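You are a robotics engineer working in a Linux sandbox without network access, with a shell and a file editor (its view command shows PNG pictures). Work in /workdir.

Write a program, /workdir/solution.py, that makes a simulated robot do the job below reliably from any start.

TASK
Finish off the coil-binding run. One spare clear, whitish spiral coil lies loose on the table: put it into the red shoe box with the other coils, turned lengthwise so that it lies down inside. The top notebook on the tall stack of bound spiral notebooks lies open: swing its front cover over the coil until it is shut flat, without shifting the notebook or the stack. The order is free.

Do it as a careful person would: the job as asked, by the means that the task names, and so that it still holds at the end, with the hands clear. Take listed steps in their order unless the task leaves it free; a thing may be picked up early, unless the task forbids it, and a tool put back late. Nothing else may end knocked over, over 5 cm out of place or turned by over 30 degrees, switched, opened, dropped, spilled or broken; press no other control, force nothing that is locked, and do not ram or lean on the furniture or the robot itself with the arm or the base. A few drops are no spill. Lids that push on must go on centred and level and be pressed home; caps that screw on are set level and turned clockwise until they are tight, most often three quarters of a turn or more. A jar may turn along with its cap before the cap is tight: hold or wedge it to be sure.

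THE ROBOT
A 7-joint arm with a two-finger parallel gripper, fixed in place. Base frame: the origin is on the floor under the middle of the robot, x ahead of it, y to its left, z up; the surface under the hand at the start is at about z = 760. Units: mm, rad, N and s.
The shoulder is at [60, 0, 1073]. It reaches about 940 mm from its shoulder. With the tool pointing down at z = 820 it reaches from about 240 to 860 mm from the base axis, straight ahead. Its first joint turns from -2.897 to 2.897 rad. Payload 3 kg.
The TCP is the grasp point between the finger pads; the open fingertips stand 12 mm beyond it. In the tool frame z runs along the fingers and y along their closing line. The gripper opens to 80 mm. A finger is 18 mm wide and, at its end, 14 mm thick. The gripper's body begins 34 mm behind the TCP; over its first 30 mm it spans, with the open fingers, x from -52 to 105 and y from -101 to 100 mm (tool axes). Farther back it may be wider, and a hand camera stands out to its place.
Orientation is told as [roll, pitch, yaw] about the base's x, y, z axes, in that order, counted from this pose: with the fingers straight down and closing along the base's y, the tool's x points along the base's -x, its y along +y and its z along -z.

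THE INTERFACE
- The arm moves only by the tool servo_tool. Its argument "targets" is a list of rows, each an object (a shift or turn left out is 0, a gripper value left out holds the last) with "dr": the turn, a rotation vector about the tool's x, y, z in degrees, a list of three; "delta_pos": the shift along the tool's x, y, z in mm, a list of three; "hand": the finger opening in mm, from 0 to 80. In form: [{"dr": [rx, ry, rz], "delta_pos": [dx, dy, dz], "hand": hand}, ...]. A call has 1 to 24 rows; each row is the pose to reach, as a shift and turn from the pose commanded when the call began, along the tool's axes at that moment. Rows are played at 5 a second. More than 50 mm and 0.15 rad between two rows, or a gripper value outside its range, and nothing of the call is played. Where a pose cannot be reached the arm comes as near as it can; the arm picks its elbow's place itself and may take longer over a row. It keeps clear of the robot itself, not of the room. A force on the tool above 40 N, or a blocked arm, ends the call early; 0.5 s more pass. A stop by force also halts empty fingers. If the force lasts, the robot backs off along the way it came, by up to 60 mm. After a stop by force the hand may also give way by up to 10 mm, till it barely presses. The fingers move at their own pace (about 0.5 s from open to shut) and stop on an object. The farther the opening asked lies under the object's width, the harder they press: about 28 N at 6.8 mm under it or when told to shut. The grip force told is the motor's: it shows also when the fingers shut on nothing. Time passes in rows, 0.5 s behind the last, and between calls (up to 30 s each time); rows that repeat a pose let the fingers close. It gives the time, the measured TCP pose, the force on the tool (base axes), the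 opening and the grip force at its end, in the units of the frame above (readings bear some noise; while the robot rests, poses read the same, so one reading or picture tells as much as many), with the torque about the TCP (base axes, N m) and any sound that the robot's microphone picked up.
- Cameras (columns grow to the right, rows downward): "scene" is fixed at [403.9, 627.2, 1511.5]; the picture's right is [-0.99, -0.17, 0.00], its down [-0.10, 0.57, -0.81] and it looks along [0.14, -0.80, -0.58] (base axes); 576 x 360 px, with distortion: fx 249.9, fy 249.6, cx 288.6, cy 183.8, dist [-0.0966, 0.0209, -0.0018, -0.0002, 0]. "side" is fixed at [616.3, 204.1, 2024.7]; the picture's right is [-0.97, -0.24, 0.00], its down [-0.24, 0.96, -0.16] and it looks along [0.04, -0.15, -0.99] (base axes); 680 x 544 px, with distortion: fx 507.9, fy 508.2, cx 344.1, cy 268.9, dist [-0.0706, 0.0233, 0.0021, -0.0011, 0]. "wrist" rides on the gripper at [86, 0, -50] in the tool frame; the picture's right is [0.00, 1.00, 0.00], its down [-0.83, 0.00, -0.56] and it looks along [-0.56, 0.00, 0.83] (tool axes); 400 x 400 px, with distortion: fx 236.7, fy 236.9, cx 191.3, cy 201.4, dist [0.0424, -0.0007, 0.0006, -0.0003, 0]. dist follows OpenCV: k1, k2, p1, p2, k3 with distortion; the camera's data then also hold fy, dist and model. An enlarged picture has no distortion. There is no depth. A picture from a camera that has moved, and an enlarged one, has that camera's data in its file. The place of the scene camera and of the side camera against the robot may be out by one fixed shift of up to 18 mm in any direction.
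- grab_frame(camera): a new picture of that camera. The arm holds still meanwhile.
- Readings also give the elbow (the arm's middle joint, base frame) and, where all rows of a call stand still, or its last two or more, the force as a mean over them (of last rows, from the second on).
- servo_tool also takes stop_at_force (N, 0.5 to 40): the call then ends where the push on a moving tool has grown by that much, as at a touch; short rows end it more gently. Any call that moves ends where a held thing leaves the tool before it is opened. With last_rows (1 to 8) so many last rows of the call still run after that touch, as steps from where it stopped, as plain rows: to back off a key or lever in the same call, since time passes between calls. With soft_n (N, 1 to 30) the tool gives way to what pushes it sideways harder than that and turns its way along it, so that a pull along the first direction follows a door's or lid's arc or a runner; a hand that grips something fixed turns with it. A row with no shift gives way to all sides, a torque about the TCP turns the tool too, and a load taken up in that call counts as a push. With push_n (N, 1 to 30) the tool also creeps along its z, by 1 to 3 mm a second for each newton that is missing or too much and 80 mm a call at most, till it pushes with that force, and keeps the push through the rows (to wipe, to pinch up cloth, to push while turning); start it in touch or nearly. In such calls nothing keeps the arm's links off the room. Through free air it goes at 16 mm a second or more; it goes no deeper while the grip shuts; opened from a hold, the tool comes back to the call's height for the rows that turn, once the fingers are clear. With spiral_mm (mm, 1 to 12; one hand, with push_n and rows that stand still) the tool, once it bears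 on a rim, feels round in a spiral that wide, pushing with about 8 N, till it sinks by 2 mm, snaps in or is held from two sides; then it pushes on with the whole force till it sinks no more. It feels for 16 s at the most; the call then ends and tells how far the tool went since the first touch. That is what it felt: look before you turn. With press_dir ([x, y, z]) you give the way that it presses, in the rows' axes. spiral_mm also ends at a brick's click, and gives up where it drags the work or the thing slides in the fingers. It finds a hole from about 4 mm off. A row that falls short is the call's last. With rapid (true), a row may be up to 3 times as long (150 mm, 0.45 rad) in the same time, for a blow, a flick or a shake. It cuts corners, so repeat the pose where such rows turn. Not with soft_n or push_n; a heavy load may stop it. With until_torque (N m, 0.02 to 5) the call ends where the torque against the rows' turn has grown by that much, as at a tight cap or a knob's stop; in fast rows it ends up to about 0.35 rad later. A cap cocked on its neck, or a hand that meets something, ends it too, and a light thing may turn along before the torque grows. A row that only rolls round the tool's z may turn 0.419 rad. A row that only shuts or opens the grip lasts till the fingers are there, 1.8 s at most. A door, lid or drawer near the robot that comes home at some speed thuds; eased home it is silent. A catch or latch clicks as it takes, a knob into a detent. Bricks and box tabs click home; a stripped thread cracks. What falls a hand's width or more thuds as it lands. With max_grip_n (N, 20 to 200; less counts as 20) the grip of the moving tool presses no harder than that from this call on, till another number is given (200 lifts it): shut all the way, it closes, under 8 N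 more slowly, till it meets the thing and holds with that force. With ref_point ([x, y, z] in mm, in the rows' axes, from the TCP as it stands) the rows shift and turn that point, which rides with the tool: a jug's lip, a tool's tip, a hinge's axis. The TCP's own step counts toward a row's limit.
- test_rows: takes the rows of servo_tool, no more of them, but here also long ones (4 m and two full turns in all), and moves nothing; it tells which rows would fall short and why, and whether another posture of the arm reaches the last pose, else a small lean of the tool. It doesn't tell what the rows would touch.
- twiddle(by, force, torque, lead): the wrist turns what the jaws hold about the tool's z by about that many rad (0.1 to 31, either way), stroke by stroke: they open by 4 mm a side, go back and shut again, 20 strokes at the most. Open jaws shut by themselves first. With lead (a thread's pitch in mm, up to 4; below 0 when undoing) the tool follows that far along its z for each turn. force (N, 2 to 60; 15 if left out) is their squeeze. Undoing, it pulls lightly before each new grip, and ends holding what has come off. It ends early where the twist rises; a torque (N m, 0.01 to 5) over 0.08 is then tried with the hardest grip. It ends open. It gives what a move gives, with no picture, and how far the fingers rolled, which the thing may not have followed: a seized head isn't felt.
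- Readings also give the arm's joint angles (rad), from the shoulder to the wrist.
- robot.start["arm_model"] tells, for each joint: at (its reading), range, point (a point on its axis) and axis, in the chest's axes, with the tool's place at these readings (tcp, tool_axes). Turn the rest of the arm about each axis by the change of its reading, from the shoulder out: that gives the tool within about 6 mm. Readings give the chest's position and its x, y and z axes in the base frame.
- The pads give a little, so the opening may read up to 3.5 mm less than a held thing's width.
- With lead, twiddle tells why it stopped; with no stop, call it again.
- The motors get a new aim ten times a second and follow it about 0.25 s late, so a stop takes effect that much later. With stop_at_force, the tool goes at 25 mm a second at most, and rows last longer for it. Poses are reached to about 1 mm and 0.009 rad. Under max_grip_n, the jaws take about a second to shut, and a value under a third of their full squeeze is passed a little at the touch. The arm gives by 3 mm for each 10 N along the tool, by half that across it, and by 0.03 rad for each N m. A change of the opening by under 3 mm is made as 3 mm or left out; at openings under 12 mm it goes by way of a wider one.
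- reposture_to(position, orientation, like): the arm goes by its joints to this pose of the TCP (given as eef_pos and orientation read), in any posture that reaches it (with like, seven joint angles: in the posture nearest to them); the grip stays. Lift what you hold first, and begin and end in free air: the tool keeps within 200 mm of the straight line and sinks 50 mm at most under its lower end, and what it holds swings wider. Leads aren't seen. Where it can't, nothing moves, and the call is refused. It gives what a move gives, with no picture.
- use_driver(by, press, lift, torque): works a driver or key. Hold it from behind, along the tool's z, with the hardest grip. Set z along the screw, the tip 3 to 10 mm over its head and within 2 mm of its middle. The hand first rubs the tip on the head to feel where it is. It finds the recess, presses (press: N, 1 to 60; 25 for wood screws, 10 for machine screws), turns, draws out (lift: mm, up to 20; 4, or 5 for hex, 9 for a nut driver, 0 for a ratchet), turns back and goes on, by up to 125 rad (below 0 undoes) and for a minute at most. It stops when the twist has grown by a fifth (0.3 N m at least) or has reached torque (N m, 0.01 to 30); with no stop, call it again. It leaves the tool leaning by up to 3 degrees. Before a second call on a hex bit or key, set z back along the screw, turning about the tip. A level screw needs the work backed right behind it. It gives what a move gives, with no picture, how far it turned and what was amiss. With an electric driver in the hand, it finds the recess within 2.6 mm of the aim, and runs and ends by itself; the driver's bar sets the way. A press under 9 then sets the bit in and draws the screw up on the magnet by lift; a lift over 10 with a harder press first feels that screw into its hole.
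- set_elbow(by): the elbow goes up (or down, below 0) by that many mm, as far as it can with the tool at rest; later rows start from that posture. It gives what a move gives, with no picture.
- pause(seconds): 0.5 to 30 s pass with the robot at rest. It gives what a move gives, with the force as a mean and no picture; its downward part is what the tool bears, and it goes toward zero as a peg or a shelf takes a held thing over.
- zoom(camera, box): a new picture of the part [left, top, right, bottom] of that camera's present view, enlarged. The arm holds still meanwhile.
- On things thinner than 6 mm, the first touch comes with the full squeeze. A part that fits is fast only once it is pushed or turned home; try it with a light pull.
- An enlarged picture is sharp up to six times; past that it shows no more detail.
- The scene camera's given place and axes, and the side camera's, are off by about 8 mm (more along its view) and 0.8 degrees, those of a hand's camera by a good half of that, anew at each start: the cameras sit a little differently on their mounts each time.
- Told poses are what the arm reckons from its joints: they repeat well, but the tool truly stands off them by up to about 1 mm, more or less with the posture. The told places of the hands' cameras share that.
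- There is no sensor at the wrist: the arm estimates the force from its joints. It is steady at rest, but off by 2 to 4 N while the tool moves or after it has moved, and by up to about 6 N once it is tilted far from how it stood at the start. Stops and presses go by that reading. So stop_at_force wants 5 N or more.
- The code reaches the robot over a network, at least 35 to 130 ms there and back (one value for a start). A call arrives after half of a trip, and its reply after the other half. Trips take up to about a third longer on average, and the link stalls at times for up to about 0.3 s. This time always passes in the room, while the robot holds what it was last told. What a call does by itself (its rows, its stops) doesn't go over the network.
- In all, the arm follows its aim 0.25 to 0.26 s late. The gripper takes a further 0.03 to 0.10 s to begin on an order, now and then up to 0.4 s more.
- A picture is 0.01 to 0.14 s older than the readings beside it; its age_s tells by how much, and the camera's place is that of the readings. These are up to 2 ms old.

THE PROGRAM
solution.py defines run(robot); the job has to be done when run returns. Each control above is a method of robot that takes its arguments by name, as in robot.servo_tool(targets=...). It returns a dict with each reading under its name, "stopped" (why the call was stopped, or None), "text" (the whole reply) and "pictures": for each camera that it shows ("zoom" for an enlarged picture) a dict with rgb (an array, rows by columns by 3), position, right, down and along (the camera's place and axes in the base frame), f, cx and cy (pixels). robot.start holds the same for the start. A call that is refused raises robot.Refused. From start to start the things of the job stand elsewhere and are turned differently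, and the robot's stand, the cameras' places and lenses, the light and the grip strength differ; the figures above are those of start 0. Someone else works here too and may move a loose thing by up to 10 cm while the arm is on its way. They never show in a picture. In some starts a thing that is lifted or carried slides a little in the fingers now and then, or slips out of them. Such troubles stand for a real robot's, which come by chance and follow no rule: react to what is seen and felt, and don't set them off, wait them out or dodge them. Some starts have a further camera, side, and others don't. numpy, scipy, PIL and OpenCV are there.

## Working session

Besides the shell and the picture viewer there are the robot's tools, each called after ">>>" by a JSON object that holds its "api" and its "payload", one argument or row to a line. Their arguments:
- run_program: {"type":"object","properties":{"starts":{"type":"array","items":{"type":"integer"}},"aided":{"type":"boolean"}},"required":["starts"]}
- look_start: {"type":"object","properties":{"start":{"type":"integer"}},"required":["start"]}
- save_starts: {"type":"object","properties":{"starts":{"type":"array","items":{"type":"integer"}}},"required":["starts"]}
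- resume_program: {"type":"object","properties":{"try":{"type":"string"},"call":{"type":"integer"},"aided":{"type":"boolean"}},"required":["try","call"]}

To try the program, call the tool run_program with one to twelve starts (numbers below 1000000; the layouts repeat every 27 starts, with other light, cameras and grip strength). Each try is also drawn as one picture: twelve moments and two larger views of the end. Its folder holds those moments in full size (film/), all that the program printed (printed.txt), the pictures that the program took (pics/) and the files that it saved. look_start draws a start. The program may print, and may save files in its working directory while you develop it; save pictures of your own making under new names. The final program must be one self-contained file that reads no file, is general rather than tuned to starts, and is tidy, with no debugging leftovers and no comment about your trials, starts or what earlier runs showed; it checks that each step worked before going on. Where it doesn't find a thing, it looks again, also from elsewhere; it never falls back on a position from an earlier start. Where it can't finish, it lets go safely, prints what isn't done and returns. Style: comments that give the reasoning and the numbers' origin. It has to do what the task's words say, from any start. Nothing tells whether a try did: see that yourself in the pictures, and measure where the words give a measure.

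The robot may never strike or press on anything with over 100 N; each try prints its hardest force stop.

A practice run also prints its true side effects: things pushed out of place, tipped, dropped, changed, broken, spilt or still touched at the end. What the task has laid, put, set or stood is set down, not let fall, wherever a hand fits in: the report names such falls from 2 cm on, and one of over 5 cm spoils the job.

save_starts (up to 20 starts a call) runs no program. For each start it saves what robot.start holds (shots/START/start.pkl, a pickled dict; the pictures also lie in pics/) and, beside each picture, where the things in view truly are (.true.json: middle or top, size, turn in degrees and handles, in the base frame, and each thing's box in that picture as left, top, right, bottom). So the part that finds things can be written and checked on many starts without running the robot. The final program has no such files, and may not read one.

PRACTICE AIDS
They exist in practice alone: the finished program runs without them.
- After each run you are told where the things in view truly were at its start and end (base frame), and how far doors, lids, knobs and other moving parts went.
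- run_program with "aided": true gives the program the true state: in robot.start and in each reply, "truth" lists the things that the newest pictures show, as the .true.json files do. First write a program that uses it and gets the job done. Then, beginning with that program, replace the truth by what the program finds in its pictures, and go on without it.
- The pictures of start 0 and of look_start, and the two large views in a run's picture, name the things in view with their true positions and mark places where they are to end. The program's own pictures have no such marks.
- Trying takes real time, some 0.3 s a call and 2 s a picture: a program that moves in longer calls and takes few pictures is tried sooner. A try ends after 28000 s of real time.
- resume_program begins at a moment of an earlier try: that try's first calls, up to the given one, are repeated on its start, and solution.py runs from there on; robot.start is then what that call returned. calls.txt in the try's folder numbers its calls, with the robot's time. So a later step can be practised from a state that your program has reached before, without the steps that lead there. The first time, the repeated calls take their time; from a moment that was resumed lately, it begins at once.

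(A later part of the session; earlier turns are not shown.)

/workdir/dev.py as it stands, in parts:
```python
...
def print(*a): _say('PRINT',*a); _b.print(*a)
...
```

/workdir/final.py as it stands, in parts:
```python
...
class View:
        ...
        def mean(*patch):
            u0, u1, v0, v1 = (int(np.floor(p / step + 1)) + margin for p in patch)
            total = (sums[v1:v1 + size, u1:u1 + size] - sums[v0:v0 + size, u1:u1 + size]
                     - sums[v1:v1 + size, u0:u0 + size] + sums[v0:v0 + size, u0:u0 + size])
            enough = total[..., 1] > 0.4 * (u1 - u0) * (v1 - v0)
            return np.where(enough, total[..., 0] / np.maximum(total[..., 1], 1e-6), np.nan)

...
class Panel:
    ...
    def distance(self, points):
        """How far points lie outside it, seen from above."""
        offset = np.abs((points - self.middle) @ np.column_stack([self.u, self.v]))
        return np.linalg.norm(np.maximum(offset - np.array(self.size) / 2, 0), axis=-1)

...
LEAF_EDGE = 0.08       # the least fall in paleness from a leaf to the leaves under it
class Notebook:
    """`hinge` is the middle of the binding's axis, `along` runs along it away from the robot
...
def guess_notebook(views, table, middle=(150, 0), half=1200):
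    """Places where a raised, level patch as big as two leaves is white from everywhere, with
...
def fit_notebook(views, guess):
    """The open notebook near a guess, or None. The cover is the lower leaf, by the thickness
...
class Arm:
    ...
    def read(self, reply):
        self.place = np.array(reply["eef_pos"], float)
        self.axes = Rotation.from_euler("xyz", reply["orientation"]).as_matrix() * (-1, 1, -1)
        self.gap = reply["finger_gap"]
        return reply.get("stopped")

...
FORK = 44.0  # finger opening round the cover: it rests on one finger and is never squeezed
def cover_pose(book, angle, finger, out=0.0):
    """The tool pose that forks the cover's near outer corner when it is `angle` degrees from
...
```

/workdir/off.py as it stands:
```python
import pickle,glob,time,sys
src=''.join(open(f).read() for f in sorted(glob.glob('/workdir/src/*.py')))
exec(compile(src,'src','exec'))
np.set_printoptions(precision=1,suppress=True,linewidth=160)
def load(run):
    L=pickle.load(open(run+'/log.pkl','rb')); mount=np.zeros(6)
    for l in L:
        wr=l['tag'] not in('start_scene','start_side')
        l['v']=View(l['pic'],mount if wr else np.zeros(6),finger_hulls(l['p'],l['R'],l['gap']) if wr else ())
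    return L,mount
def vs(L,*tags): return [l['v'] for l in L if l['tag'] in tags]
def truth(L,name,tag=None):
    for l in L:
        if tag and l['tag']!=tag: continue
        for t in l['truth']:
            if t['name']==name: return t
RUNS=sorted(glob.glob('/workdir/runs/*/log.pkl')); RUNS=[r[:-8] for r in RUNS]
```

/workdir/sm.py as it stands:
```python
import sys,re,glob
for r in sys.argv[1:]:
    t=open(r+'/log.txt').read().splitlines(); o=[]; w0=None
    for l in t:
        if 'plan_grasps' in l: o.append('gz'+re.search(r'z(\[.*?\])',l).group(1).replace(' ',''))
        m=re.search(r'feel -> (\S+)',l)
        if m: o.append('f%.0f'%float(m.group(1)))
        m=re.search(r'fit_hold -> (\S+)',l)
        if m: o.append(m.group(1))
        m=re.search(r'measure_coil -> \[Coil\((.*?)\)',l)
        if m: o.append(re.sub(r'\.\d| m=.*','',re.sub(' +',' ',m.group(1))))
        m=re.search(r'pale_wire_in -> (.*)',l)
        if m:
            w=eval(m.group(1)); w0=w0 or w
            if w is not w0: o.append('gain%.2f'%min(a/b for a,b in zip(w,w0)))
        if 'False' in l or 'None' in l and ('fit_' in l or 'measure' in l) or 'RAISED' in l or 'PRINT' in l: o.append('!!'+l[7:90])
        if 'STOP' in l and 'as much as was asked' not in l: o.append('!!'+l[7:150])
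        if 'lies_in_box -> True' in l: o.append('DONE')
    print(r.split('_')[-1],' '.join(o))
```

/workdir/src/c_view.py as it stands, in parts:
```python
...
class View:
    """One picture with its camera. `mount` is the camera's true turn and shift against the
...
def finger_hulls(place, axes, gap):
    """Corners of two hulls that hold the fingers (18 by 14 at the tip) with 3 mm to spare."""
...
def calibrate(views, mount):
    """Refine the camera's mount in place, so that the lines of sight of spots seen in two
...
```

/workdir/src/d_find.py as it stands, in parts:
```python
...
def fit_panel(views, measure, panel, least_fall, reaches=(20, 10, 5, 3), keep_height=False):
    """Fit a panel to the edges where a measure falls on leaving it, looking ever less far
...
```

>>> {"api": "run_program", "payload": {
  "starts": [1001,1002,1003,1004,1005,1006,1007,1008,1009,1010,1011,1012]
}}

```text
start 1001: the program ran to its end; ended at 142 s after 84 calls; force stops 0; side effects: none; picture: runs/020_start1001/film.png
truly, at the start (base frame, mm): binding coil middle [635.0, 388.0, 775.0], turned -1.0 degrees; shoe box middle [383.0, -157.0, 816.0], turned -135.0 degrees; notebook cover middle [853.0, 208.0, 1012.0], turned to 180.0 degrees (shut 0.0, open 180.0)
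truly, at the end (base frame, mm): binding coil middle [354.0, -185.0, 778.0], turned -138.0 degrees; shoe box middle [383.0, -157.0, 816.0], turned -135.0 degrees; notebook cover middle [849.0, -18.0, 1028.0], turned to -0.0 degrees (shut 0.0, open 180.0); binding coil middle [434.0, -111.0, 778.0], turned -135.0 degrees; binding coil middle [399.0, -137.0, 778.0], turned -135.0 degrees; spiral notebook middle [847.0, -35.0, 1003.0], turned 89.0 degrees; spiral notebook middle [849.0, -1.0, 1020.0], turned -91.0 degrees; binding coil middle [367.0, -174.0, 778.0], turned -136.0 degrees; spiral notebook middle [845.0, -28.0, 969.0], turned 89.0 degrees; spiral notebook middle [847.0, 3.0, 986.0], turned -91.0 degrees
truly, parts that move: notebook cover turns from 0 (shut) to 180 (open) degrees: 180 at the start, -0 to 180 on the way, -0 at the end; punch lever turns from 0 (shut) to 62 (open) degrees: -0 at the start, -0 to -0 on the way, -0 at the end

start 1002: the program ran to its end; ended at 133 s after 85 calls; force stops 0; side effects: none; picture: runs/020_start1002/film.png
truly, at the start (base frame, mm): binding coil middle [635.0, 338.0, 775.0], turned -1.0 degrees; shoe box middle [372.0, -24.0, 816.0], turned -71.0 degrees; notebook cover middle [853.0, 158.0, 1012.0], turned to 180.0 degrees (shut 0.0, open 180.0)
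truly, at the end (base frame, mm): binding coil middle [355.0, 16.0, 778.0], turned -70.0 degrees; shoe box middle [372.0, -24.0, 816.0], turned -71.0 degrees; notebook cover middle [849.0, -68.0, 1028.0], turned to -0.0 degrees (shut 0.0, open 180.0); binding coil middle [353.0, 43.0, 778.0], turned -71.0 degrees; binding coil middle [367.0, -28.0, 778.0], turned -80.0 degrees; binding coil middle [383.0, -52.0, 778.0], turned -74.0 degrees; binding coil middle [391.0, -87.0, 778.0], turned -71.0 degrees
truly, parts that move: notebook cover turns from 0 (shut) to 180 (open) degrees: 180 at the start, -0 to 180 on the way, -0 at the end

start 1003: the program ran to its end; ended at 138 s after 85 calls; force stops 0; side effects: none; picture: runs/020_start1003/film.png
truly, at the start (base frame, mm): binding coil middle [635.0, 338.0, 775.0], turned -1.0 degrees; shoe box middle [398.0, -207.0, 816.0], turned -34.0 degrees; notebook cover middle [853.0, 158.0, 1012.0], turned to 180.0 degrees (shut 0.0, open 180.0)
truly, at the end (base frame, mm): binding coil middle [358.0, -182.0, 778.0], turned -35.0 degrees; shoe box middle [398.0, -207.0, 816.0], turned -34.0 degrees; notebook cover middle [849.0, -68.0, 1028.0], turned to -0.0 degrees (shut 0.0, open 180.0); spiral notebook middle [847.0, -85.0, 1003.0], turned 89.0 degrees; spiral notebook middle [849.0, -50.0, 1020.0], turned -91.0 degrees; spiral notebook middle [845.0, -78.0, 969.0], turned 89.0 degrees; spiral notebook middle [847.0, -47.0, 986.0], turned -91.0 degrees; binding coil middle [414.0, -214.0, 778.0], turned -34.0 degrees; binding coil middle [446.0, -243.0, 778.0], turned -34.0 degrees; binding coil middle [380.0, -199.0, 778.0], turned -34.0 degrees; spiral notebook middle [842.0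, -79.0, 936.0], turned 89.0 degrees; spiral notebook middle [844.0, -43.0, 952.0], turned -91.0 degrees; binding coil middle [345.0, -173.0, 778.0], turned -35.0 degrees
truly, parts that move: notebook cover turns from 0 (shut) to 180 (open) degrees: 180 at the start, -0 to 180 on the way, -0 at the end; punch lever turns from 0 (shut) to 62 (open) degrees: -0 at the start, -0 to -0 on the way, -0 at the end

start 1004: the program ran to its end; ended at 141 s after 85 calls; force stops 0; side effects: none; picture: runs/020_start1004/film.png
truly, at the start (base frame, mm): binding coil middle [688.0, -210.0, 775.0], turned -46.0 degrees; shoe box middle [265.0, -394.0, 816.0], turned -76.0 degrees; notebook cover middle [715.0, -491.0, 1012.0], turned to 180.0 degrees (shut 0.0, open 180.0)
truly, at the end (base frame, mm): binding coil middle [250.0, -349.0, 778.0], turned -76.0 degrees; shoe box middle [265.0, -394.0, 816.0], turned -76.0 degrees; notebook cover middle [552.0, -648.0, 1028.0], turned to -0.0 degrees (shut 0.0, open 180.0); spiral notebook middle [565.0, -636.0, 1020.0], turned -136.0 degrees; spiral notebook middle [539.0, -659.0, 1003.0], turned 44.0 degrees; spiral notebook middle [566.0, -632.0, 986.0], turned -136.0 degrees; spiral notebook middle [542.0, -653.0, 969.0], turned 44.0 degrees; spiral notebook middle [567.0, -627.0, 952.0], turned -136.0 degrees; spiral notebook middle [540.0, -652.0, 936.0], turned 44.0 degrees; spiral notebook middle [565.0, -626.0, 919.0], turned -136.0 degrees; spiral notebook middle [541.0, -648.0, 902.0], turned 44.0 degrees; binding coil middle [274.0, -410.0, 778.0], turned -75.0 degrees; spiral notebook middle [565.0, -621.0, 885.0], turned -136.0 degrees; binding coil middle [259.0, -383.0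, 778.0], turned -74.0 degrees; binding coil middle [277.0, -452.0, 778.0], turned -76.0 degrees; binding coil middle [246.0, -334.0, 778.0], turned -77.0 degrees
truly, parts that move: notebook cover turns from 0 (shut) to 180 (open) degrees: 180 at the start, -0 to 180 on the way, -0 at the end

start 1005: the program ran to its end; ended at 141 s after 85 calls; force stops 0; side effects: none; picture: runs/020_start1005/film.png
truly, at the start (base frame, mm): binding coil middle [635.0, 338.0, 775.0], turned -1.0 degrees; shoe box middle [439.0, -80.0, 816.0], turned -138.0 degrees; notebook cover middle [853.0, 158.0, 1012.0], turned to 180.0 degrees (shut 0.0, open 180.0)
truly, at the end (base frame, mm): binding coil middle [412.0, -103.0, 778.0], turned -138.0 degrees; shoe box middle [439.0, -80.0, 816.0], turned -138.0 degrees; notebook cover middle [849.0, -68.0, 1028.0], turned to -0.0 degrees (shut 0.0, open 180.0); spiral notebook middle [849.0, -51.0, 1020.0], turned -91.0 degrees; spiral notebook middle [847.0, -47.0, 986.0], turned -91.0 degrees; spiral notebook middle [847.0, -85.0, 1003.0], turned 89.0 degrees; spiral notebook middle [845.0, -78.0, 969.0], turned 89.0 degrees; binding coil middle [493.0, -36.0, 778.0], turned -138.0 degrees; spiral notebook middle [844.0, -43.0, 952.0], turned -91.0 degrees; binding coil middle [456.0, -61.0, 778.0], turned -138.0 degrees; binding coil middle [427.0, -92.0, 778.0], turned -138.0 degrees; spiral notebook middle [842.0, -80.0, 936.0], turned 89.0 degrees; spiral notebook middle [842.0, -43.0, 919.0], turned -91.0 degrees
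truly, parts that move: notebook cover turns from 0 (shut) to 180 (open) degrees: 180 at the start, -0 to 180 on the way, -0 at the end; punch lever turns from 0 (shut) to 62 (open) degrees: -0 at the start, -0 to -0 on the way, -0 at the end

start 1006: the program ran to its end; ended at 141 s after 84 calls; force stops 0; side effects: none; picture: runs/020_start1006/film.png
truly, at the start (base frame, mm): binding coil middle [635.0, 338.0, 775.0], turned -1.0 degrees; shoe box middle [368.0, -190.0, 816.0], turned -40.0 degrees; notebook cover middle [853.0, 158.0, 1012.0], turned to 180.0 degrees (shut 0.0, open 180.0)
truly, at the end (base frame, mm): binding coil middle [333.0, -165.0, 778.0], turned -40.0 degrees; shoe box middle [368.0, -190.0, 816.0], turned -40.0 degrees; notebook cover middle [849.0, -68.0, 1028.0], turned to -0.0 degrees (shut 0.0, open 180.0); binding coil middle [388.0, -206.0, 778.0], turned -43.0 degrees; binding coil middle [412.0, -231.0, 778.0], turned -40.0 degrees; spiral notebook middle [847.0, -85.0, 1003.0], turned 89.0 degrees; binding coil middle [361.0, -193.0, 778.0], turned -48.0 degrees; spiral notebook middle [849.0, -51.0, 1020.0], turned -91.0 degrees; binding coil middle [317.0, -142.0, 778.0], turned -40.0 degrees; spiral notebook middle [845.0, -78.0, 969.0], turned 89.0 degrees; spiral notebook middle [847.0, -47.0, 986.0], turned -91.0 degrees
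truly, parts that move: notebook cover turns from 0 (shut) to 180 (open) degrees: 180 at the start, -0 to 180 on the way, -0 at the end; punch lever turns from 0 (shut) to 62 (open) degrees: -0 at the start, -0 to -0 on the way, -0 at the end

start 1007: the program ran to its end; ended at 138 s after 85 calls; force stops 0; side effects: none; picture: runs/020_start1007/film.png
truly, at the start (base frame, mm): binding coil middle [635.0, 238.0, 775.0], turned -1.0 degrees; shoe box middle [418.0, -168.0, 816.0], turned -19.0 degrees; notebook cover middle [853.0, 58.0, 1012.0], turned to 180.0 degrees (shut 0.0, open 180.0)
truly, at the end (base frame, mm): binding coil middle [372.0, -154.0, 778.0], turned -19.0 degrees; shoe box middle [418.0, -168.0, 816.0], turned -19.0 degrees; notebook cover middle [849.0, -168.0, 1028.0], turned to -0.0 degrees (shut 0.0, open 180.0); spiral notebook middle [849.0, -150.0, 1020.0], turned -91.0 degrees; spiral notebook middle [847.0, -147.0, 986.0], turned -91.0 degrees; spiral notebook middle [847.0, -185.0, 1003.0], turned 89.0 degrees; spiral notebook middle [845.0, -178.0, 969.0], turned 89.0 degrees; spiral notebook middle [844.0, -143.0, 952.0], turned -91.0 degrees; binding coil middle [474.0, -190.0, 778.0], turned -19.0 degrees; binding coil middle [435.0, -171.0, 778.0], turned -19.0 degrees; binding coil middle [393.0, -162.0, 778.0], turned -18.0 degrees; spiral notebook middle [842.0, -179.0, 936.0], turned 89.0 degrees; spiral notebook middle [842.0, -143.0, 919.0], turned -91.0 degrees; binding coil middle [358.0, -149.0, 778.0], turned -20.0 degrees
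truly, parts that move: notebook cover turns from 0 (shut) to 180 (open) degrees: 180 at the start, -0 to 180 on the way, -0 at the end

start 1008: the program ran to its end; ended at 138 s after 84 calls; force stops 0; side effects: none; picture: runs/020_start1008/film.png
truly, at the start (base frame, mm): binding coil middle [635.0, 338.0, 775.0], turned -1.0 degrees; shoe box middle [410.0, -34.0, 816.0], turned -96.0 degrees; notebook cover middle [853.0, 158.0, 1012.0], turned to 180.0 degrees (shut 0.0, open 180.0)
truly, at the end (base frame, mm): binding coil middle [411.0, 13.0, 778.0], turned -95.0 degrees; shoe box middle [410.0, -34.0, 816.0], turned -96.0 degrees; notebook cover middle [849.0, -68.0, 1028.0], turned to -0.0 degrees (shut 0.0, open 180.0); binding coil middle [422.0, 35.0, 778.0], turned -96.0 degrees; binding coil middle [408.0, -14.0, 778.0], turned -95.0 degrees; spiral notebook middle [849.0, -50.0, 1020.0], turned -91.0 degrees; binding coil middle [411.0, -51.0, 778.0], turned -96.0 degrees; spiral notebook middle [847.0, -47.0, 986.0], turned -91.0 degrees
truly, parts that move: notebook cover turns from 0 (shut) to 180 (open) degrees: 180 at the start, -0 to 180 on the way, -0 at the end

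start 1009: the program ran to its end; ended at 146 s after 96 calls; force stops 0; side effects: none; picture: runs/020_start1009/film.png
truly, at the start (base frame, mm): binding coil middle [635.0, 238.0, 775.0], turned -1.0 degrees; shoe box middle [496.0, -97.0, 816.0], turned -83.0 degrees; notebook cover middle [853.0, 58.0, 1012.0], turned to 180.0 degrees (shut 0.0, open 180.0)
truly, at the end (base frame, mm): binding coil middle [500.0, -138.0, 778.0], turned -84.0 degrees; shoe box middle [496.0, -97.0, 816.0], turned -83.0 degrees; notebook cover middle [849.0, -168.0, 1028.0], turned to -0.0 degrees (shut 0.0, open 180.0); spiral notebook middle [849.0, -151.0, 1020.0], turned -91.0 degrees; spiral notebook middle [847.0, -147.0, 986.0], turned -91.0 degrees; spiral notebook middle [847.0, -185.0, 1003.0], turned 89.0 degrees; spiral notebook middle [844.0, -143.0, 952.0], turned -91.0 degrees; spiral notebook middle [845.0, -178.0, 969.0], turned 89.0 degrees; spiral notebook middle [842.0, -143.0, 919.0], turned -91.0 degrees; spiral notebook middle [842.0, -180.0, 936.0], turned 89.0 degrees; binding coil middle [491.0, -28.0, 778.0], turned -83.0 degrees; binding coil middle [490.0, -71.0, 778.0], turned -83.0 degrees; spiral notebook middle [839.0, -140.0, 885.0], turned -91.0 degrees; binding coil middle [499.0, -120.0, 778.0], turned -84.0 degrees; spiral notebook middle [840.0, -176.0, 902.0], turned 89.0 degrees
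truly, parts that move: notebook cover turns from 0 (shut) to 180 (open) degrees: 180 at the start, -0 to 180 on the way, -0 at the end

start 1010: the program ran to its end; ended at 140 s after 85 calls; force stops 0; side effects: none; picture: runs/020_start1010/film.png
truly, at the start (base frame, mm): binding coil middle [635.0, 338.0, 775.0], turned -1.0 degrees; shoe box middle [444.0, -187.0, 816.0], turned -98.0 degrees; notebook cover middle [853.0, 158.0, 1012.0], turned to 180.0 degrees (shut 0.0, open 180.0)
truly, at the end (base frame, mm): binding coil middle [445.0, -138.0, 778.0], turned -99.0 degrees; shoe box middle [444.0, -187.0, 816.0], turned -98.0 degrees; notebook cover middle [849.0, -68.0, 1028.0], turned to -0.0 degrees (shut 0.0, open 180.0); spiral notebook middle [849.0, -50.0, 1020.0], turned -91.0 degrees; spiral notebook middle [847.0, -85.0, 1003.0], turned 89.0 degrees; spiral notebook middle [847.0, -47.0, 986.0], turned -91.0 degrees; spiral notebook middle [845.0, -78.0, 969.0], turned 89.0 degrees; spiral notebook middle [844.0, -43.0, 952.0], turned -91.0 degrees; spiral notebook middle [842.0, -79.0, 936.0], turned 89.0 degrees; binding coil middle [457.0, -119.0, 778.0], turned -98.0 degrees; spiral notebook middle [842.0, -43.0, 919.0], turned -91.0 degrees; spiral notebook middle [840.0, -76.0, 902.0], turned 89.0 degrees; binding coil middle [444.0, -168.0, 778.0], turned -98.0 degrees; binding coil middle [445.0, -204.0, 778.0], turned -98.0 degrees; spiral notebook middle [839.0, -40.0, 885.0], turned -91.0 degrees; binding coil middle [433.0, -246.0, 778.0], turned -98.0 degrees
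truly, parts that move: notebook cover turns from 0 (shut) to 180 (open) degrees: 180 at the start, -0 to 180 on the way, -0 at the end; punch lever turns from 0 (shut) to 62 (open) degrees: -0 at the start, -0 to -0 on the way, -0 at the end

start 1011: the program ran to its end; ended at 138 s after 85 calls; force stops 0; side effects: none; picture: runs/020_start1011/film.png
truly, at the start (base frame, mm): binding coil middle [688.0, -281.0, 775.0], turned -46.0 degrees; shoe box middle [326.0, -431.0, 816.0], turned -77.0 degrees; notebook cover middle [715.0, -562.0, 1012.0], turned to 180.0 degrees (shut 0.0, open 180.0)
truly, at the end (base frame, mm): binding coil middle [315.0, -395.0, 778.0], turned -76.0 degrees; shoe box middle [326.0, -430.0, 816.0], turned -77.0 degrees; notebook cover middle [552.0, -719.0, 1028.0], turned to -0.0 degrees (shut 0.0, open 180.0); spiral notebook middle [565.0, -707.0, 1020.0], turned -136.0 degrees; spiral notebook middle [566.0, -703.0, 986.0], turned -136.0 degrees; spiral notebook middle [539.0, -730.0, 1003.0], turned 44.0 degrees; spiral notebook middle [567.0, -698.0, 952.0], turned -136.0 degrees; spiral notebook middle [542.0, -723.0, 969.0], turned 44.0 degrees; spiral notebook middle [565.0, -696.0, 919.0], turned -136.0 degrees; spiral notebook middle [540.0, -722.0, 936.0], turned 44.0 degrees; binding coil middle [336.0, -462.0, 778.0], turned -79.0 degrees; spiral notebook middle [565.0, -692.0, 885.0], turned -136.0 degrees; binding coil middle [320.0, -432.0, 778.0], turned -84.0 degrees; binding coil middle [339.0, -496.0, 778.0], turned -77.0 degrees; spiral notebook middle [541.0, -718.0, 902.0], turned 44.0 degrees; binding coil middle [313.0, -361.0, 778.0], turned -78.0 degrees
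truly, parts that move: notebook cover turns from 0 (shut) to 180 (open) degrees: 180 at the start, -0 to 180 on the way, -0 at the end

start 1012: the program ran to its end; ended at 138 s after 85 calls; force stops 0; side effects: none; picture: runs/020_start1012/film.png
truly, at the start (base frame, mm): binding coil middle [635.0, 338.0, 775.0], turned -1.0 degrees; shoe box middle [472.0, -225.0, 816.0], turned -60.0 degrees; notebook cover middle [853.0, 158.0, 1012.0], turned to 180.0 degrees (shut 0.0, open 180.0)
truly, at the end (base frame, mm): binding coil middle [448.0, -188.0, 778.0], turned -59.0 degrees; shoe box middle [472.0, -225.0, 816.0], turned -60.0 degrees; notebook cover middle [849.0, -68.0, 1028.0], turned to -0.0 degrees (shut 0.0, open 180.0); spiral notebook middle [847.0, -85.0, 1003.0], turned 89.0 degrees; spiral notebook middle [849.0, -51.0, 1020.0], turned -91.0 degrees; spiral notebook middle [845.0, -78.0, 969.0], turned 89.0 degrees; spiral notebook middle [847.0, -47.0, 986.0], turned -91.0 degrees; spiral notebook middle [842.0, -80.0, 936.0], turned 89.0 degrees; spiral notebook middle [844.0, -43.0, 952.0], turned -91.0 degrees; spiral notebook middle [840.0, -76.0, 902.0], turned 89.0 degrees; spiral notebook middle [842.0, -43.0, 919.0], turned -91.0 degrees; binding coil middle [484.0, -238.0, 778.0], turned -59.0 degrees; binding coil middle [461.0, -212.0, 778.0], turned -58.0 degrees; binding coil middle [439.0, -172.0, 778.0], turned -60.0 degrees; spiral notebook middle [839.0, -40.0, 885.0], turned -91.0 degrees; spiral notebook middle [837.0, -73.0, 869.0], turned 89.0 degrees
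truly, parts that move: notebook cover turns from 0 (shut) to 180 (open) degrees: 180 at the start, -0 to 180 on the way, -0 at the end; punch lever turns from 0 (shut) to 62 (open) degrees: -0 at the start, -0 to -0 on the way, -0 at the end
```

```bash
cd /workdir && python3 - <<'E'
import pickle,numpy as np
L=pickle.load(open('runs/018_start61/log.pkl','rb'))
last=None
for l in L:
    tr=[(t['name'][:6],np.round(t['centre']).tolist(),t.get('yaw')) for t in l['truth'] if t['name']=='spiral notebook' and t['centre'][2]>995]
    if not l['zoom']: print(l['t'],l['tag'],l['p'].round(),tr)
E
python3 sm.py runs/018_start61
```

```text
2.2 survey [ 395. -244. 1369.] []
4.4 survey [4.780e+02 1.000e+00 1.367e+03] []
6.6 survey [ 395.  244. 1368.] []
8.2 survey [ 379.  228. 1318.] []
10.2 survey [4.570e+02 1.000e+00 1.316e+03] []
12.9 survey [ 380. -228. 1318.] []
20.5 measure_notebook [ 489.   76. 1358.] []
22.7 measure_notebook [ 602.  122. 1310.] [('spiral', [849.0, -50.0, 1020.0], -91.0), ('spiral', [847.0, -85.0, 1003.0], 89.0)]
24.1 measure_notebook [ 583.  240. 1360.] []
29.8 swing_cover [ 729.  309. 1128.] [('spiral', [849.0, -50.0, 1020.0], -91.0), ('spiral', [847.0, -85.0, 1003.0], 89.0)]
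51.4 shut_notebook [ 610. -147. 1347.] [('spiral', [833.0, -81.0, 1020.0], -81.0), ('spiral', [837.0, -110.0, 1003.0], 97.0)]
53.4 shut_notebook [ 612.   42. 1347.] [('spiral', [833.0, -81.0, 1020.0], -81.0), ('spiral', [837.0, -110.0, 1003.0], 97.0)]
60.2 measure_box [ 383. -277. 1202.] []
63.4 measure_box [ 456. -122. 1196.] [('spiral', [833.0, -81.0, 1020.0], -81.0), ('spiral', [837.0, -110.0, 1003.0], 97.0)]
71.0 measure_coil [ 643.  266. 1214.] [('spiral', [833.0, -81.0, 1020.0], -81.0)]
73.5 measure_coil [ 538.  406. 1209.] []
83.4 still_there [586. 476. 986.] []
84.6 still_there [612. 459. 881.] []
87.9 still_there [626. 447. 816.] []
99.9 check_hold [624. 448. 821.] []
109.7 measure_box [ 380. -279. 1202.] []
112.1 measure_box [ 456. -123. 1197.] [('spiral', [833.0, -81.0, 1020.0], -81.0), ('spiral', [837.0, -110.0, 1003.0], 97.0)]
118.6 measure_coil [ 639.  274. 1214.] [('spiral', [833.0, -81.0, 1020.0], -81.0)]
121.1 measure_coil [ 529.  416. 1209.] []
128.9 still_there [577. 483. 986.] []
130.2 still_there [600. 465. 879.] []
133.4 still_there [614. 453. 816.] []
141.1 check_hold [613. 454. 821.] []
144.4 check_hold [ 613.  454. 1039.] []
147.6 check_hold [ 490.  185. 1051.] [('spiral', [833.0, -81.0, 1020.0], -81.0)]
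150.5 check_hold [ 558.  158. 1049.] [('spiral', [833.0, -81.0, 1020.0], -81.0), ('spiral', [837.0, -110.0, 1003.0], 97.0)]
155.0 check_hold [ 399.  -85. 1052.] [('spiral', [833.0, -81.0, 1020.0], -81.0), ('spiral', [837.0, -110.0, 1003.0], 97.0)]
157.4 check_hold [402. -91. 917.] [('spiral', [833.0, -81.0, 1020.0], -81.0)]
165.2 check_hold [399. -86. 816.] []
176.1 measure_box [ 388. -279. 1203.] []
178.6 measure_box [ 460. -121. 1197.] [('spiral', [833.0, -81.0, 1020.0], -81.0), ('spiral', [837.0, -110.0, 1003.0], 97.0)]
start61 f1 [634. 340 774] 89° el 0 gz[0.22,-0.16,-0.96] f1 f5 !!PRINT inject at 1 !!lay_in RAISED Trouble('the coil slipped out of the fingers') !!PRINT Moving the coil: the coil slipped out of the fingers. gain0.88 [623 346 773] 89° el 0 gz[0.22,-0.16,-0.96] f1 f5 H(7,9°,0,-0°) H(8,13°,0,1°) H(7,12°,-0,1°) H(7,12°,0,1°) H(7,12°,1,0°) H(7,15°,1,1°) f1 f0 f11 H(7,9°,1,2°) gain1.34
```

View /workdir/runs/018_start61/film.png

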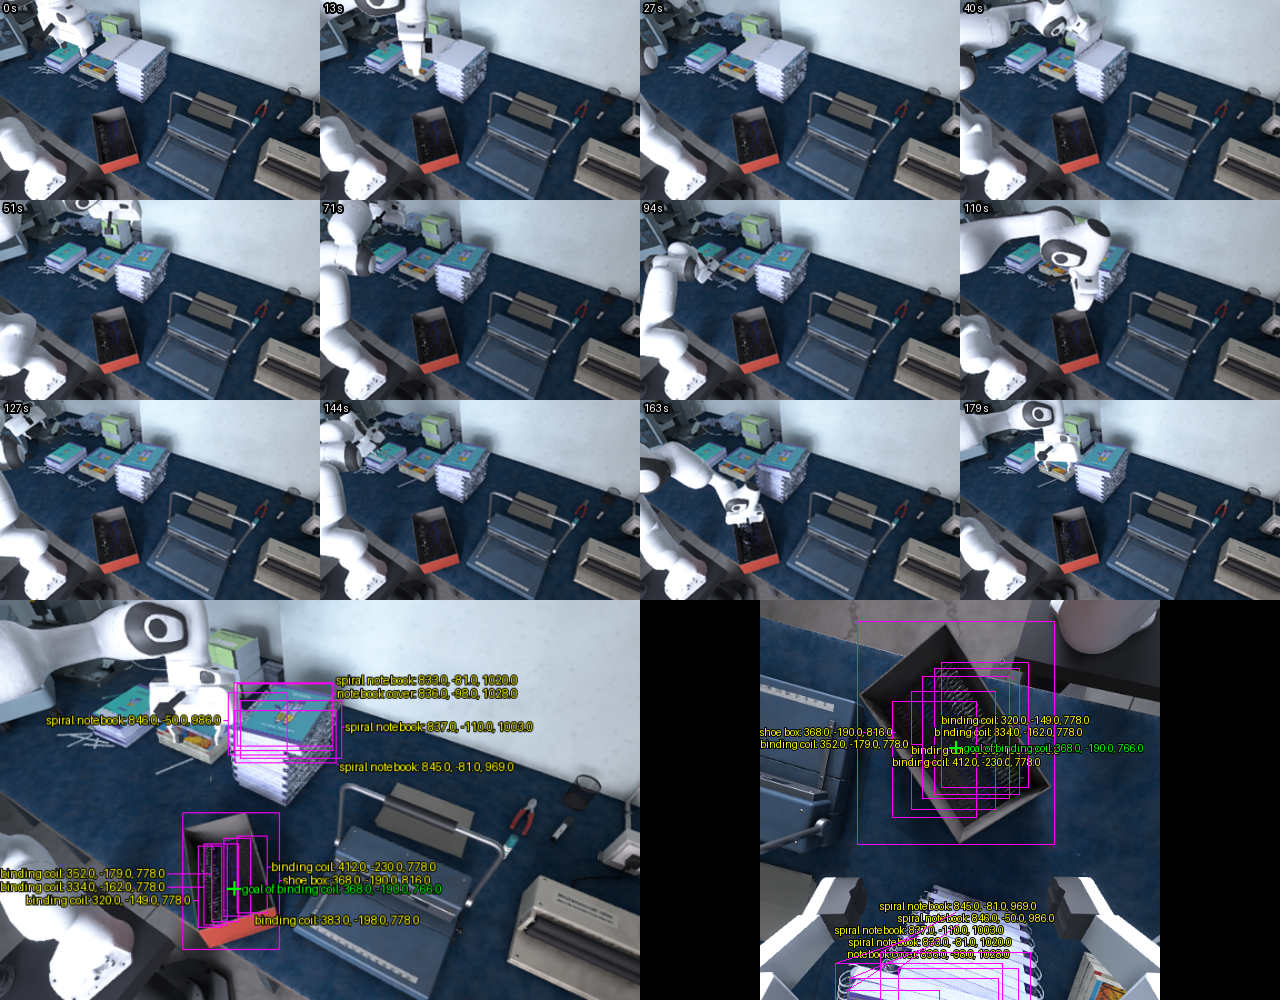

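```bash
cd /workdir && awk '$1>12 && $1<56' runs/018_start61/log.txt | grep -v truth | cut -c1-220; echo; for r in runs/01[3-9]_*; do echo $r $(grep -m1 'fit_notebook -> Book' $r/log.txt | sed 's/.*Book//') $(grep -m1 'truth.*note' $r/log.txt | grep -o "('note[^)]*)" | head -1); done 2>/dev/null | grep "note" | head -40
```

```text
  12.9       . servo_tool ['look_from'] [380.2, -228.1, 1317.5] q [-0.31, -0.33, -0.2, 1.75, -0.13, 1.91, 0.3] gap 79.9 el [29.2, -7.2, 1397.9]
  12.9 mount 6 [-0.24, -0.14, -0.19, 0.29, -4.15, -3.83]
  12.9 guess_notebook -> [G(0.42 [ 742.   40. 1035.] 60°), G(0.41 [ 838.   48. 1010.] 90°), G(0.41 [838. -56. 910.] 174°)]
  20.5       . servo_tool ['look_from'] [489.0, 75.6, 1358.1] q [-0.02, -0.59, 0.18, 2.04, -0.03, 1.24, 0.31] gap 79.9 el [-48.9, 17.1, 1379.9]
  22.7       . servo_tool ['look_from'] [601.5, 121.5, 1310.3] q [-0.13, -0.17, 0.4, 1.73, -0.21, 1.31, 0.82] gap 79.9 el [84.9, 28.9, 1397.1]
  24.1       . servo_tool ['look_from'] [583.3, 240.4, 1359.5] q [0.04, 0.13, 0.63, 1.26, -0.55, 1.75, 1.45] gap 79.9 el [163.0, 53.0, 1378.0]
  24.1 mount 9 [-0.36, -0.1, -0.13, -0.38, -4.61, -3.08]
  24.1 guess_notebook -> [G(0.61 [ 846.   48. 1010.] 90°), G(0.53 [862.  40. 985.] 90°), G(0.50 [ 806.   56. 1035.] 84°)]
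  24.1 fit_panel -> [Panel([ 810.2  -56.6 1020. ] 89.5°), [0.89, 0.15, 0.74, 0.0]]
  24.1 fit_panel -> [Panel([ 850.4  155.2 1006.8] 89.3°), [1.0, 1.0, 0.64, 0.87]]
  24.1 fit_notebook -> Book([ 849.1   50.2 1014.8] -0.7°)
  26.7       . set_elbow ['swing_cover'] [583.2, 240.7, 1359.2] q [0.04, 0.13, 0.63, 1.26, -0.55, 1.75, 1.44] gap 79.9 el [163.0, 53.0, 1378.0]
  29.8       . servo_tool ['swing_cover'] [729.4, 309.0, 1128.5] q [0.36, 0.72, 0.52, 1.19, -1.41, 1.71, 0.63] gap 43.9 el [290.2, 130.9, 1265.0]
  29.8 fit_panel -> [Panel([ 852.3  146.6 1006.8] 88.9°), [1.0, 1.0, 0.36, 0.0]]
  29.8 unmoved -> True
  31.2       . servo_tool ['swing_cover'] [729.4, 309.7, 1008.4] q [0.37, 0.82, 0.47, 1.28, -1.42, 1.62, 0.81] gap 43.9 el [307.9, 137.0, 1235.0]
  34.1       . servo_tool ['swing_cover'] [729.4, 248.4, 1008.7] q [0.23, 0.69, 0.49, 1.5, -1.42, 1.53, 0.86] gap 43.9 el [302.0, 97.0, 1269.9]
  34.1 feel -> 0.94
  39.5       . servo_tool ['swing_cover'] [726.1, -5.0, 1206.2] q [-0.62, 0.06, 0.58, 1.85, 0.36, 0.74, -0.17] gap 43.9 el [157.0, -14.0, 1385.0]
  40.6       . servo_tool ['swing_cover'] [725.1, -53.2, 1181.8] q [-0.69, 0.1, 0.54, 1.85, 0.6, 0.8, -0.36] gap 43.9 el [166.0, -32.0, 1380.0]
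  44.6       . servo_tool ['swing_cover'] [723.5, -134.8, 1065.4] q [-0.9, 0.39, 0.57, 1.83, 1.04, 0.98, -0.73] gap 42.8 el [209.0, -117.0, 1339.2]
  47.5       . servo_tool ['swing_cover'] [725.5, -176.6, 1063.3] q [-0.93, 0.47, 0.54, 1.73, 1.0, 1.07, -0.71] gap 39.4 el [217.1, -139.9, 1323.1]
  48.8       . servo_tool ['swing_cover'] [724.5, -180.7, 1185.0] q [-0.93, 0.35, 0.52, 1.6, 0.96, 1.21, -0.5] gap 79.2 el [197.0, -115.9, 1345.9]
  48.8 swing_cover -> None
  51.4       . servo_tool ['look_from'] [610.0, -146.7, 1347.1] q [-0.9, -0.17, 0.48, 1.65, 0.41, 1.31, -0.8] gap 79.2 el [102.1, 7.9, 1397.1]
  53.4       . servo_tool ['look_from'] [612.1, 42.3, 1347.1] q [-1.06, -0.45, 0.93, 1.75, 0.24, 1.22, 0.25] gap 79.2 el [72.0, 112.9, 1378.9]
  53.4 mount 11 [-0.36, -0.2, -0.03, -0.9, -3.84, -2.8]
  53.4 lies_shut -> True

runs/014_start54 ([ 851.9 -4.2 1022.9] -1.0°) ('note', [851.0, -5.0, 1020.0], 180.0)
runs/014_start55 ([ 851. -55.1 1023.4] -1.0°) ('note', [851.0, -55.0, 1020.0], 180.0)
runs/014_start56 ([ 850.1 96.9 1020.4] -1.0°) ('note', [851.0, 95.0, 1020.0], 180.0)
runs/014_start57 ([ 848.3 46.8 1022.8] -1.0°) ('note', [851.0, 45.0, 1020.0], 180.0)
runs/014_start58 ([ 850.7 47.3 1022.5] -0.8°) ('note', [851.0, 45.0, 1020.0], 180.0)
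runs/014_start59 ([ 632.4 -568.4 1020.1] -46.0°) ('note', [634.0, -569.0, 1020.0], 180.0)
runs/014_start60 ([ 847.6 45.8 1021.7] -1.1°) ('note', [851.0, 45.0, 1020.0], 180.0)
runs/014_start61 ([ 849.9 48.4 1021.4] -1.0°) ('note', [851.0, 45.0, 1020.0], 180.0)
runs/014_start62 ([ 850.6 -55.8 1022.3] -1.1°) ('note', [851.0, -55.0, 1020.0], 180.0)
runs/014_start63 ([ 851.2 49.2 1025.2] -0.8°) ('note', [851.0, 45.0, 1020.0], 180.0)
runs/017_start54 ([ 851. -3.6 1023.1] -1.1°) ('note', [851.0, -5.0, 1020.0], 180.0)
runs/017_start55 ([ 850.7 -55.5 1023.5] -1.1°) ('note', [851.0, -55.0, 1020.0], 180.0)
runs/017_start57 ([ 849. 45.6 1024.3] -1.1°) ('note', [851.0, 45.0, 1020.0], 180.0)
runs/017_start58 ([ 850.8 46. 1021.8] -0.9°) ('note', [851.0, 45.0, 1020.0], 180.0)
runs/017_start60 ([ 848.5 45.9 1022. ] -1.1°) ('note', [851.0, 45.0, 1020.0], 180.0)
runs/017_start63 ([ 851.9 48.7 1022.8] -0.9°) ('note', [851.0, 45.0, 1020.0], 180.0)
runs/018_start54 ([ 851.1 -4. 1021.4] -1.0°) ('note', [851.0, -5.0, 1020.0], 180.0)
runs/018_start55 ([ 851.3 -55.2 1023.9] -1.0°) ('note', [851.0, -55.0, 1020.0], 180.0)
runs/018_start56 ([ 850.9 96.3 1022. ] -1.0°) ('note', [851.0, 95.0, 1020.0], 180.0)
runs/018_start57 ([ 848.1 45.8 1023.1] -1.0°) ('note', [851.0, 45.0, 1020.0], 180.0)
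runs/018_start58 ([ 851.1 45.7 1022.5] -1.0°) ('note', [851.0, 45.0, 1020.0], 180.0)
runs/018_start59 ([ 633. -568.1 1021.7] -45.9°) ('note', [634.0, -569.0, 1020.0], 180.0)
runs/018_start60 ([ 847.9 46.3 1021.3] -1.1°) ('note', [851.0, 45.0, 1020.0], 180.0)
runs/018_start61 ([ 849.1 50.2 1014.8] -0.7°) ('note', [851.0, 45.0, 1020.0], 180.0)
runs/019_start54 ([ 851.4 -4.1 1022.5] -1.1°) ('note', [851.0, -5.0, 1020.0], 180.0)
runs/019_start55 ([ 850.7 -55.7 1022.7] -1.1°) ('note', [851.0, -55.0, 1020.0], 180.0)
runs/019_start56 ([ 850. 96.8 1020.5] -1.1°) ('note', [851.0, 95.0, 1020.0], 180.0)
runs/019_start59 ([ 633. -569.3 1022.4] -46.0°) ('note', [634.0, -569.0, 1020.0], 180.0)
runs/019_start62 ([ 850.3 -55.6 1022. ] -1.1°) ('note', [851.0, -55.0, 1020.0], 180.0)
runs/019_start63 ([ 850.7 46.3 1023.1] -1.0°) ('note', [851.0, 45.0, 1020.0], 180.0)
```

```bash
cd /workdir && cat > t23.py <<'E'
from final import *
np.set_printoptions(precision=1,suppress=True,linewidth=200)
book=Notebook(np.array([851,45,1020.]),np.array([0,1.,0]))
def finger_pts(place,axes,side):
    P=[]
    for x in np.linspace(-9,9,5):
        for z in np.linspace(-34,12,24):
            th=14+max(0,(-z))*0.45
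            for y in np.linspace(0,th,4): P.append((x,side*(FORK/2+y),z))
    return place+np.array(P)@axes.T
def body_pts(place,axes):
    x,y=np.meshgrid(np.linspace(-32,32,9),np.linspace(-101,100,41)); return place+np.c_[x.ravel(),y.ravel(),np.full(x.size,-34.)]@axes.T
def clear(P,m=0):
    d=book.page.distance(P); k=d<=m
    return (P[k,2].min()-1027) if k.any() else 99
if __name__=='__main__':
  for a,out in [(160,0),(165,0),(167.5,0),(170,0),(172.5,0),(173,10),(174,16),(175,22),(175,30),(175,45)]:
    p,R=cover_pose(book,a,-1,out)
    F=[finger_pts(p,R,s) for s in(-1,1)]; low=min(F,key=lambda f:f[:,2].mean())
    print(a,out,p,'finger clear',round(clear(low),1),round(clear(low,10),1),'body',round(clear(body_pts(p,R),10),1),'tip inside',(low[:,1].max()-(45-205)).round(1),'lowest',low[:,2].min().round(1)-1027)
  print(R)
E
python3 t23.py; grep -h "swing_cover'\]" runs/01[3-9]_*/log.txt | grep -o 'gap [0-9.]*' | sort | uniq -c | sort -k3 -n | head -20; for r in runs/01[3-9]_*; do python3 - $r <<'E'
import sys,re
t=open(sys.argv[1]+'/log.txt').read()
g=[float(x) for x in re.findall(r"swing_cover'\].*? gap (\S+)",t)]
if g and min(g)<43.5: print(sys.argv[1],g)
E
done
```

```text
160 0 [ 728.4 -127.3 1108.6] finger clear 45.2 45.2 body 80.4 tip inside 28.4 lowest 45.200000000000045
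165 0 [ 728.4 -134.1 1092.6] finger clear 28.4 28.4 body 70.0 tip inside 23.2 lowest 28.40000000000009
167.5 0 [ 728.4 -136.9 1084.4] finger clear 19.9 19.9 body 63.5 tip inside 21.1 lowest 19.90000000000009
170 0 [ 728.4 -139.4 1076.1] finger clear 11.3 11.3 body 58.2 tip inside 19.4 lowest 11.299999999999955
172.5 0 [ 728.4 -141.5 1067.7] finger clear 2.7 2.7 body 53.1 tip inside 18.1 lowest 2.7000000000000455
173 10 [ 728.4 -151.8 1067.2] finger clear 2.2 2.2 body 69.0 tip inside 8.0 lowest 2.2000000000000455
174 16 [ 728.4 -158.5 1064.3] finger clear 10.7 -0.9 body 74.2 tip inside 1.6 lowest -0.900000000000091
175 22 [ 728.4 -165.1 1061.2] finger clear 99 -0.2 body 83.5 tip inside -4.7 lowest -4.100000000000023
175 30 [ 728.4 -173.1 1061.9] finger clear 99 99 body 94.6 tip inside -12.7 lowest -3.3999999999999773
175 45 [ 728.4 -188.  1063.2] finger clear 99 99 body 119.1 tip inside -27.7 lowest -2.099999999999909
[[-0.9  0.   0.5]
 [ 0.4  0.5  0.7]
 [-0.3  0.8 -0.5]]
      1 gap 39.4
      1 gap 42.8
    121 gap 43.9
    179 gap 44.0
     58 gap 44.1
      1 gap 79.2
     35 gap 79.9
     42 gap 80.0
     14 gap 80.1
      8 gap 80.2
runs/018_start61 [79.9, 43.9, 43.9, 43.9, 43.9, 43.9, 42.8, 39.4, 79.2]
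```

```bash
cd /workdir && cat t11.py; grep -il 'thud\|sound' runs/0[12]*/calls.txt | head; sed -n 20,32p runs/020_start1006/calls.txt | cut -c1-260
```

```text
from off import *
import re
def load2(run):
    L=pickle.load(open(run+'/log.pkl','rb')); m=np.array(eval(re.findall(r'mount \d+ (\[.*\])',open(run+'/log.txt').read())[-1]))/[57,57,57,1,1,1]
    for l in L: l['v']=View(l['pic'],m,() if l['zoom'] else finger_hulls(l['p'],l['R'],l['gap']))
    return L,m
if __name__=='__main__':
  for r in sorted(glob.glob('runs/012_*'))[:4]+['runs/011_start5']:
    L,m=load2(r); V=[l['v'] for l in L if l['tag']=='measure_coil' and not l['zoom']]
    k=truth(L,'binding coil','measure_coil'); coil=Coil(k['centre'],heading(np.radians(k['yaw']+90))); table=760
    points = plan(coil.middle, 300, 5, table + 45)
    blocked = clutter(V, points, coil)
    x, y = np.meshgrid(np.arange(-55, 106, 10.0), np.arange(-100, 101, 10.0))
    underside = np.column_stack([x.ravel(), y.ravel(), np.full(x.size, -BODY - 7)])
    o=[]
    for direction, degrees in itertools.product((coil.direction, -coil.direction), (0, 13, -13, 20, -20)):
        place = coil.middle - GRIP_OFFSET * direction
        axes = leaning(direction, np.cross(UP, direction), np.radians(degrees)) @ turn((0, 1, 0), SLOPE)
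        body = place + underside @ axes.T
        column, row = np.round((body - points[0, 0])[:, :2].T / 5).astype(int)
        o.append('%d:%.2f(%d)'%(degrees,np.sum(blocked[row, column] * np.exp((table + 60 - body[:, 2]) / 25)),blocked[row,column].sum()))
    print(r,' '.join(o))
20 31.7 s servo_tool
21 31.8 s grab_frame
22 33.2 s servo_tool
23 36.3 s servo_tool
24 41.7 s servo_tool
25 43.0 s servo_tool
26 47.0 s servo_tool
27 49.6 s servo_tool
28 51.0 s servo_tool
29 53.6 s servo_tool
30 53.7 s grab_frame
31 55.9 s servo_tool
32 56.0 s grab_frame
```

```bash
cd /workdir && cat > t24.py <<'E'
from off import *
import re,sys
from multiprocessing import Pool
np.set_printoptions(precision=1,suppress=True,linewidth=200)
def true_hinge(r):
    n=int(r.split('start')[1])%27
    return HT.get(n)
HT={}
for f in glob.glob('shots/*/pics/*true.json')+glob.glob('shots/*/*true.json'):
    n=int(f.split('/')[1])%27
    j=json.load(open(f)); j=j if isinstance(j,list) else j.get('things',[])
    for t in j:
        if t['name']=='notebook cover': HT[n]=np.array(t['pivot'])
def one(r):
    try: L=pickle.load(open(r+'/log.pkl','rb'))
    except Exception: return None
    m=np.zeros(6)
    for l in L: l['v']=View(l['pic'],m,() if l['zoom'] else finger_hulls(l['p'],l['R'],l['gap']))
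    S=[l['v'] for l in L if l['tag']=='survey'][:6]; V=[l['v'] for l in L if l['tag']=='measure_notebook'][:3]; C=[l['v'] for l in L if l['tag']=='swing_cover'][:1]
    if not C: return None
    calibrate(S,m); calibrate(S+V,m)
    H=true_hinge(r)
    g=guess_notebook(V,760,H,480)[0]; b=fit_notebook(V,g)
    out=[b.hinge-H]
    c,e=fit_panel(V+C,paleness,b.cover,LEAF_EDGE,(10,5,3)); out.append(c.middle-b.cover.middle+b.hinge-H)
    calibrate(S+V+C,m)
    c,e=fit_panel(V+C,paleness,b.cover,LEAF_EDGE,(10,5,3)); out.append(c.middle-b.cover.middle+b.hinge-H)
    c,e=fit_panel(V+C*3,paleness,b.cover,LEAF_EDGE,(10,5,3)); out.append(c.middle-b.cover.middle+b.hinge-H)
    return r,np.array(out)
if __name__=='__main__':
    print(len(HT))
    R=[r for r in sorted(glob.glob('runs/01[3-8]_*'))]
    with Pool(6) as p: O=[o for o in p.map(one,R) if o]
    for r,o in O: print(r,*o)
    A=np.array([o for r,o in O]); print(A.mean(0),A.std(0),np.abs(A-A.mean(0)).max(0),sep='\n')
E
cat off.py | head -20; nproc; OMP_NUM_THREADS=1 timeout 560 python3 t24.py
```

```text
import pickle,glob,time,sys
src=''.join(open(f).read() for f in sorted(glob.glob('/workdir/src/*.py')))
exec(compile(src,'src','exec'))
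np.set_printoptions(precision=1,suppress=True,linewidth=160)
def load(run):
    L=pickle.load(open(run+'/log.pkl','rb')); mount=np.zeros(6)
    for l in L:
        wr=l['tag'] not in('start_scene','start_side')
        l['v']=View(l['pic'],mount if wr else np.zeros(6),finger_hulls(l['p'],l['R'],l['gap']) if wr else ())
    return L,mount
def vs(L,*tags): return [l['v'] for l in L if l['tag'] in tags]
def truth(L,name,tag=None):
    for l in L:
        if tag and l['tag']!=tag: continue
        for t in l['truth']:
            if t['name']==name: return t
RUNS=sorted(glob.glob('/workdir/runs/*/log.pkl')); RUNS=[r[:-8] for r in RUNS]
2Traceback (most recent call last):
  File "/workdir/t24.py", line 11, in <module>
    j=json.load(open(f)); j=j if isinstance(j,list) else j.get('things',[])
      ^^^^
NameError: name 'json' is not defined. Did you forget to import 'json'?
```

```bash
cd /workdir && sed -i 's/^import re,sys/import re,sys,json/; s/Pool(6)/Pool(2)/' t24.py && OMP_NUM_THREADS=1 timeout 560 python3 t24.py 2>&1 | cut -c1-140
```

```text
27
runs/015_start64 [-2.2 -0.8 -0.6] [-2.7 -1.1  0.1] [-2.9 -1.1  0.1] [-3.2 -1.1  0.7]
runs/015_start65 [-0.6 -1.2  2.5] [-0.2 -0.9  2.1] [-0.5 -0.7  1.6] [-0.4 -0.4  1.5]
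runs/015_start66 [-0.1  1.4  0.2] [-0.4  1.5  0.7] [-1.5  2.   0.5] [-1.5  2.   0.5]
runs/015_start67 [ 0.  -0.3  2.4] [0.5 0.3 1.2] [0.6 0.3 1.2] [0.6 0.5 1.2]
runs/015_start68 [-0.9  0.2  2. ] [-0.6  0.4  1.4] [-0.9  0.2  1.3] [-1.   0.2  1.4]
runs/015_start69 [-0.3  0.   0.3] [-0.1  0.2 -0. ] [0.2 0.3 0.1] [ 0.2  0.4 -0. ]
runs/016_start66 [0.1 0.3 0.3] [ 0.9  0.  -0.7] [ 1.7 -0.8 -0.6] [ 1.9 -0.5 -1.1]
runs/016_start70 [ 0.  -1.6  2.6] [ 0.2 -1.5  2.5] [ 0.9 -1.   2.6] [ 0.7 -0.8  2.7]
runs/016_start71 [-0.8  2.3  0.2] [-0.7  2.5 -0.1] [-0.7  2.6 -0.1] [-0.8  2.6 -0.1]
runs/016_start72 [0.6 2.6 3.1] [1.6 3.7 1.7] [2.  3.5 2. ] [1.9 3.9 1.8]
runs/017_start54 [-0.1  1.3  3.1] [1.1 2.3 1.5] [1.1 2.3 1.5] [1.2 2.6 1.3]
runs/017_start55 [-0.3 -0.5  3.5] [0.9 0.5 1.8] [0.9 0.8 1.4] [1.  1.2 1.2]
runs/017_start57 [-2.   0.6  4.3] [-0.8  1.8  2.3] [-0.8  2.   2.2] [-0.8  2.4  2. ]
runs/017_start58 [-0.1  1.   1.8] [0.2 1.2 1.5] [0.3 1.2 1.6] [0.4 1.4 1.5]
runs/017_start60 [-2.5  0.9  2. ] [-1.5  1.7  0.7] [-1.4  1.6  0.8] [-1.3  1.8  0.5]
runs/017_start63 [0.9 3.7 2.8] [1.6 4.8 1.4] [1.7 4.1 1.6] [1.6 4.6 1.5]
runs/018_start54 [0.1 1.  1.4] [0.5 1.3 1. ] [0.2 1.3 0.8] [0.3 1.3 0.7]
runs/018_start55 [ 0.3 -0.2  3.9] [1.4 1.  2.1] [1.4 0.9 2.1] [1.5 1.4 2. ]
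runs/018_start56 [-0.1  1.3  2. ] [0.7 1.8 1.1] [0.7 2.  1.1] [0.8 2.3 0.9]
runs/018_start57 [-2.9  0.9  3.2] [-2.   1.7  1.5] [-2.1  1.6  1.6] [-2.1  1.7  1.1]
runs/018_start58 [0.  0.7 2.5] [0.7 1.1 1.6] [0.7 1.2 1.5] [0.6 1.5 1.4]
runs/018_start59 [0.  0.9 1.7] [0.7 0.8 1. ] [0.6 0.4 1. ] [0.6 0.7 0.8]
runs/018_start60 [-3.1  1.3  1.3] [-2.2  2.   0.1] [-2.3  1.7  0.1] [-2.3  1.7 -0.2]
runs/018_start61 [-1.9  5.2 -5.3] [-2.6  4.8 -4.2] [-1.9  4.2 -3.7] [-1.7  4.1 -3.6]
[[-0.7  0.9  1.7]
 [-0.1  1.3  0.9]
 [-0.1  1.3  0.9]
 [-0.1  1.5  0.8]]
[[1.1 1.5 1.9]
 [1.3 1.6 1.3]
 [1.4 1.4 1.2]
 [1.4 1.5 1.2]]
[[2.5 4.4 7. ]
 [2.6 3.5 5.1]
 [2.8 2.9 4.6]
 [3.2 3.1 4.5]]
```

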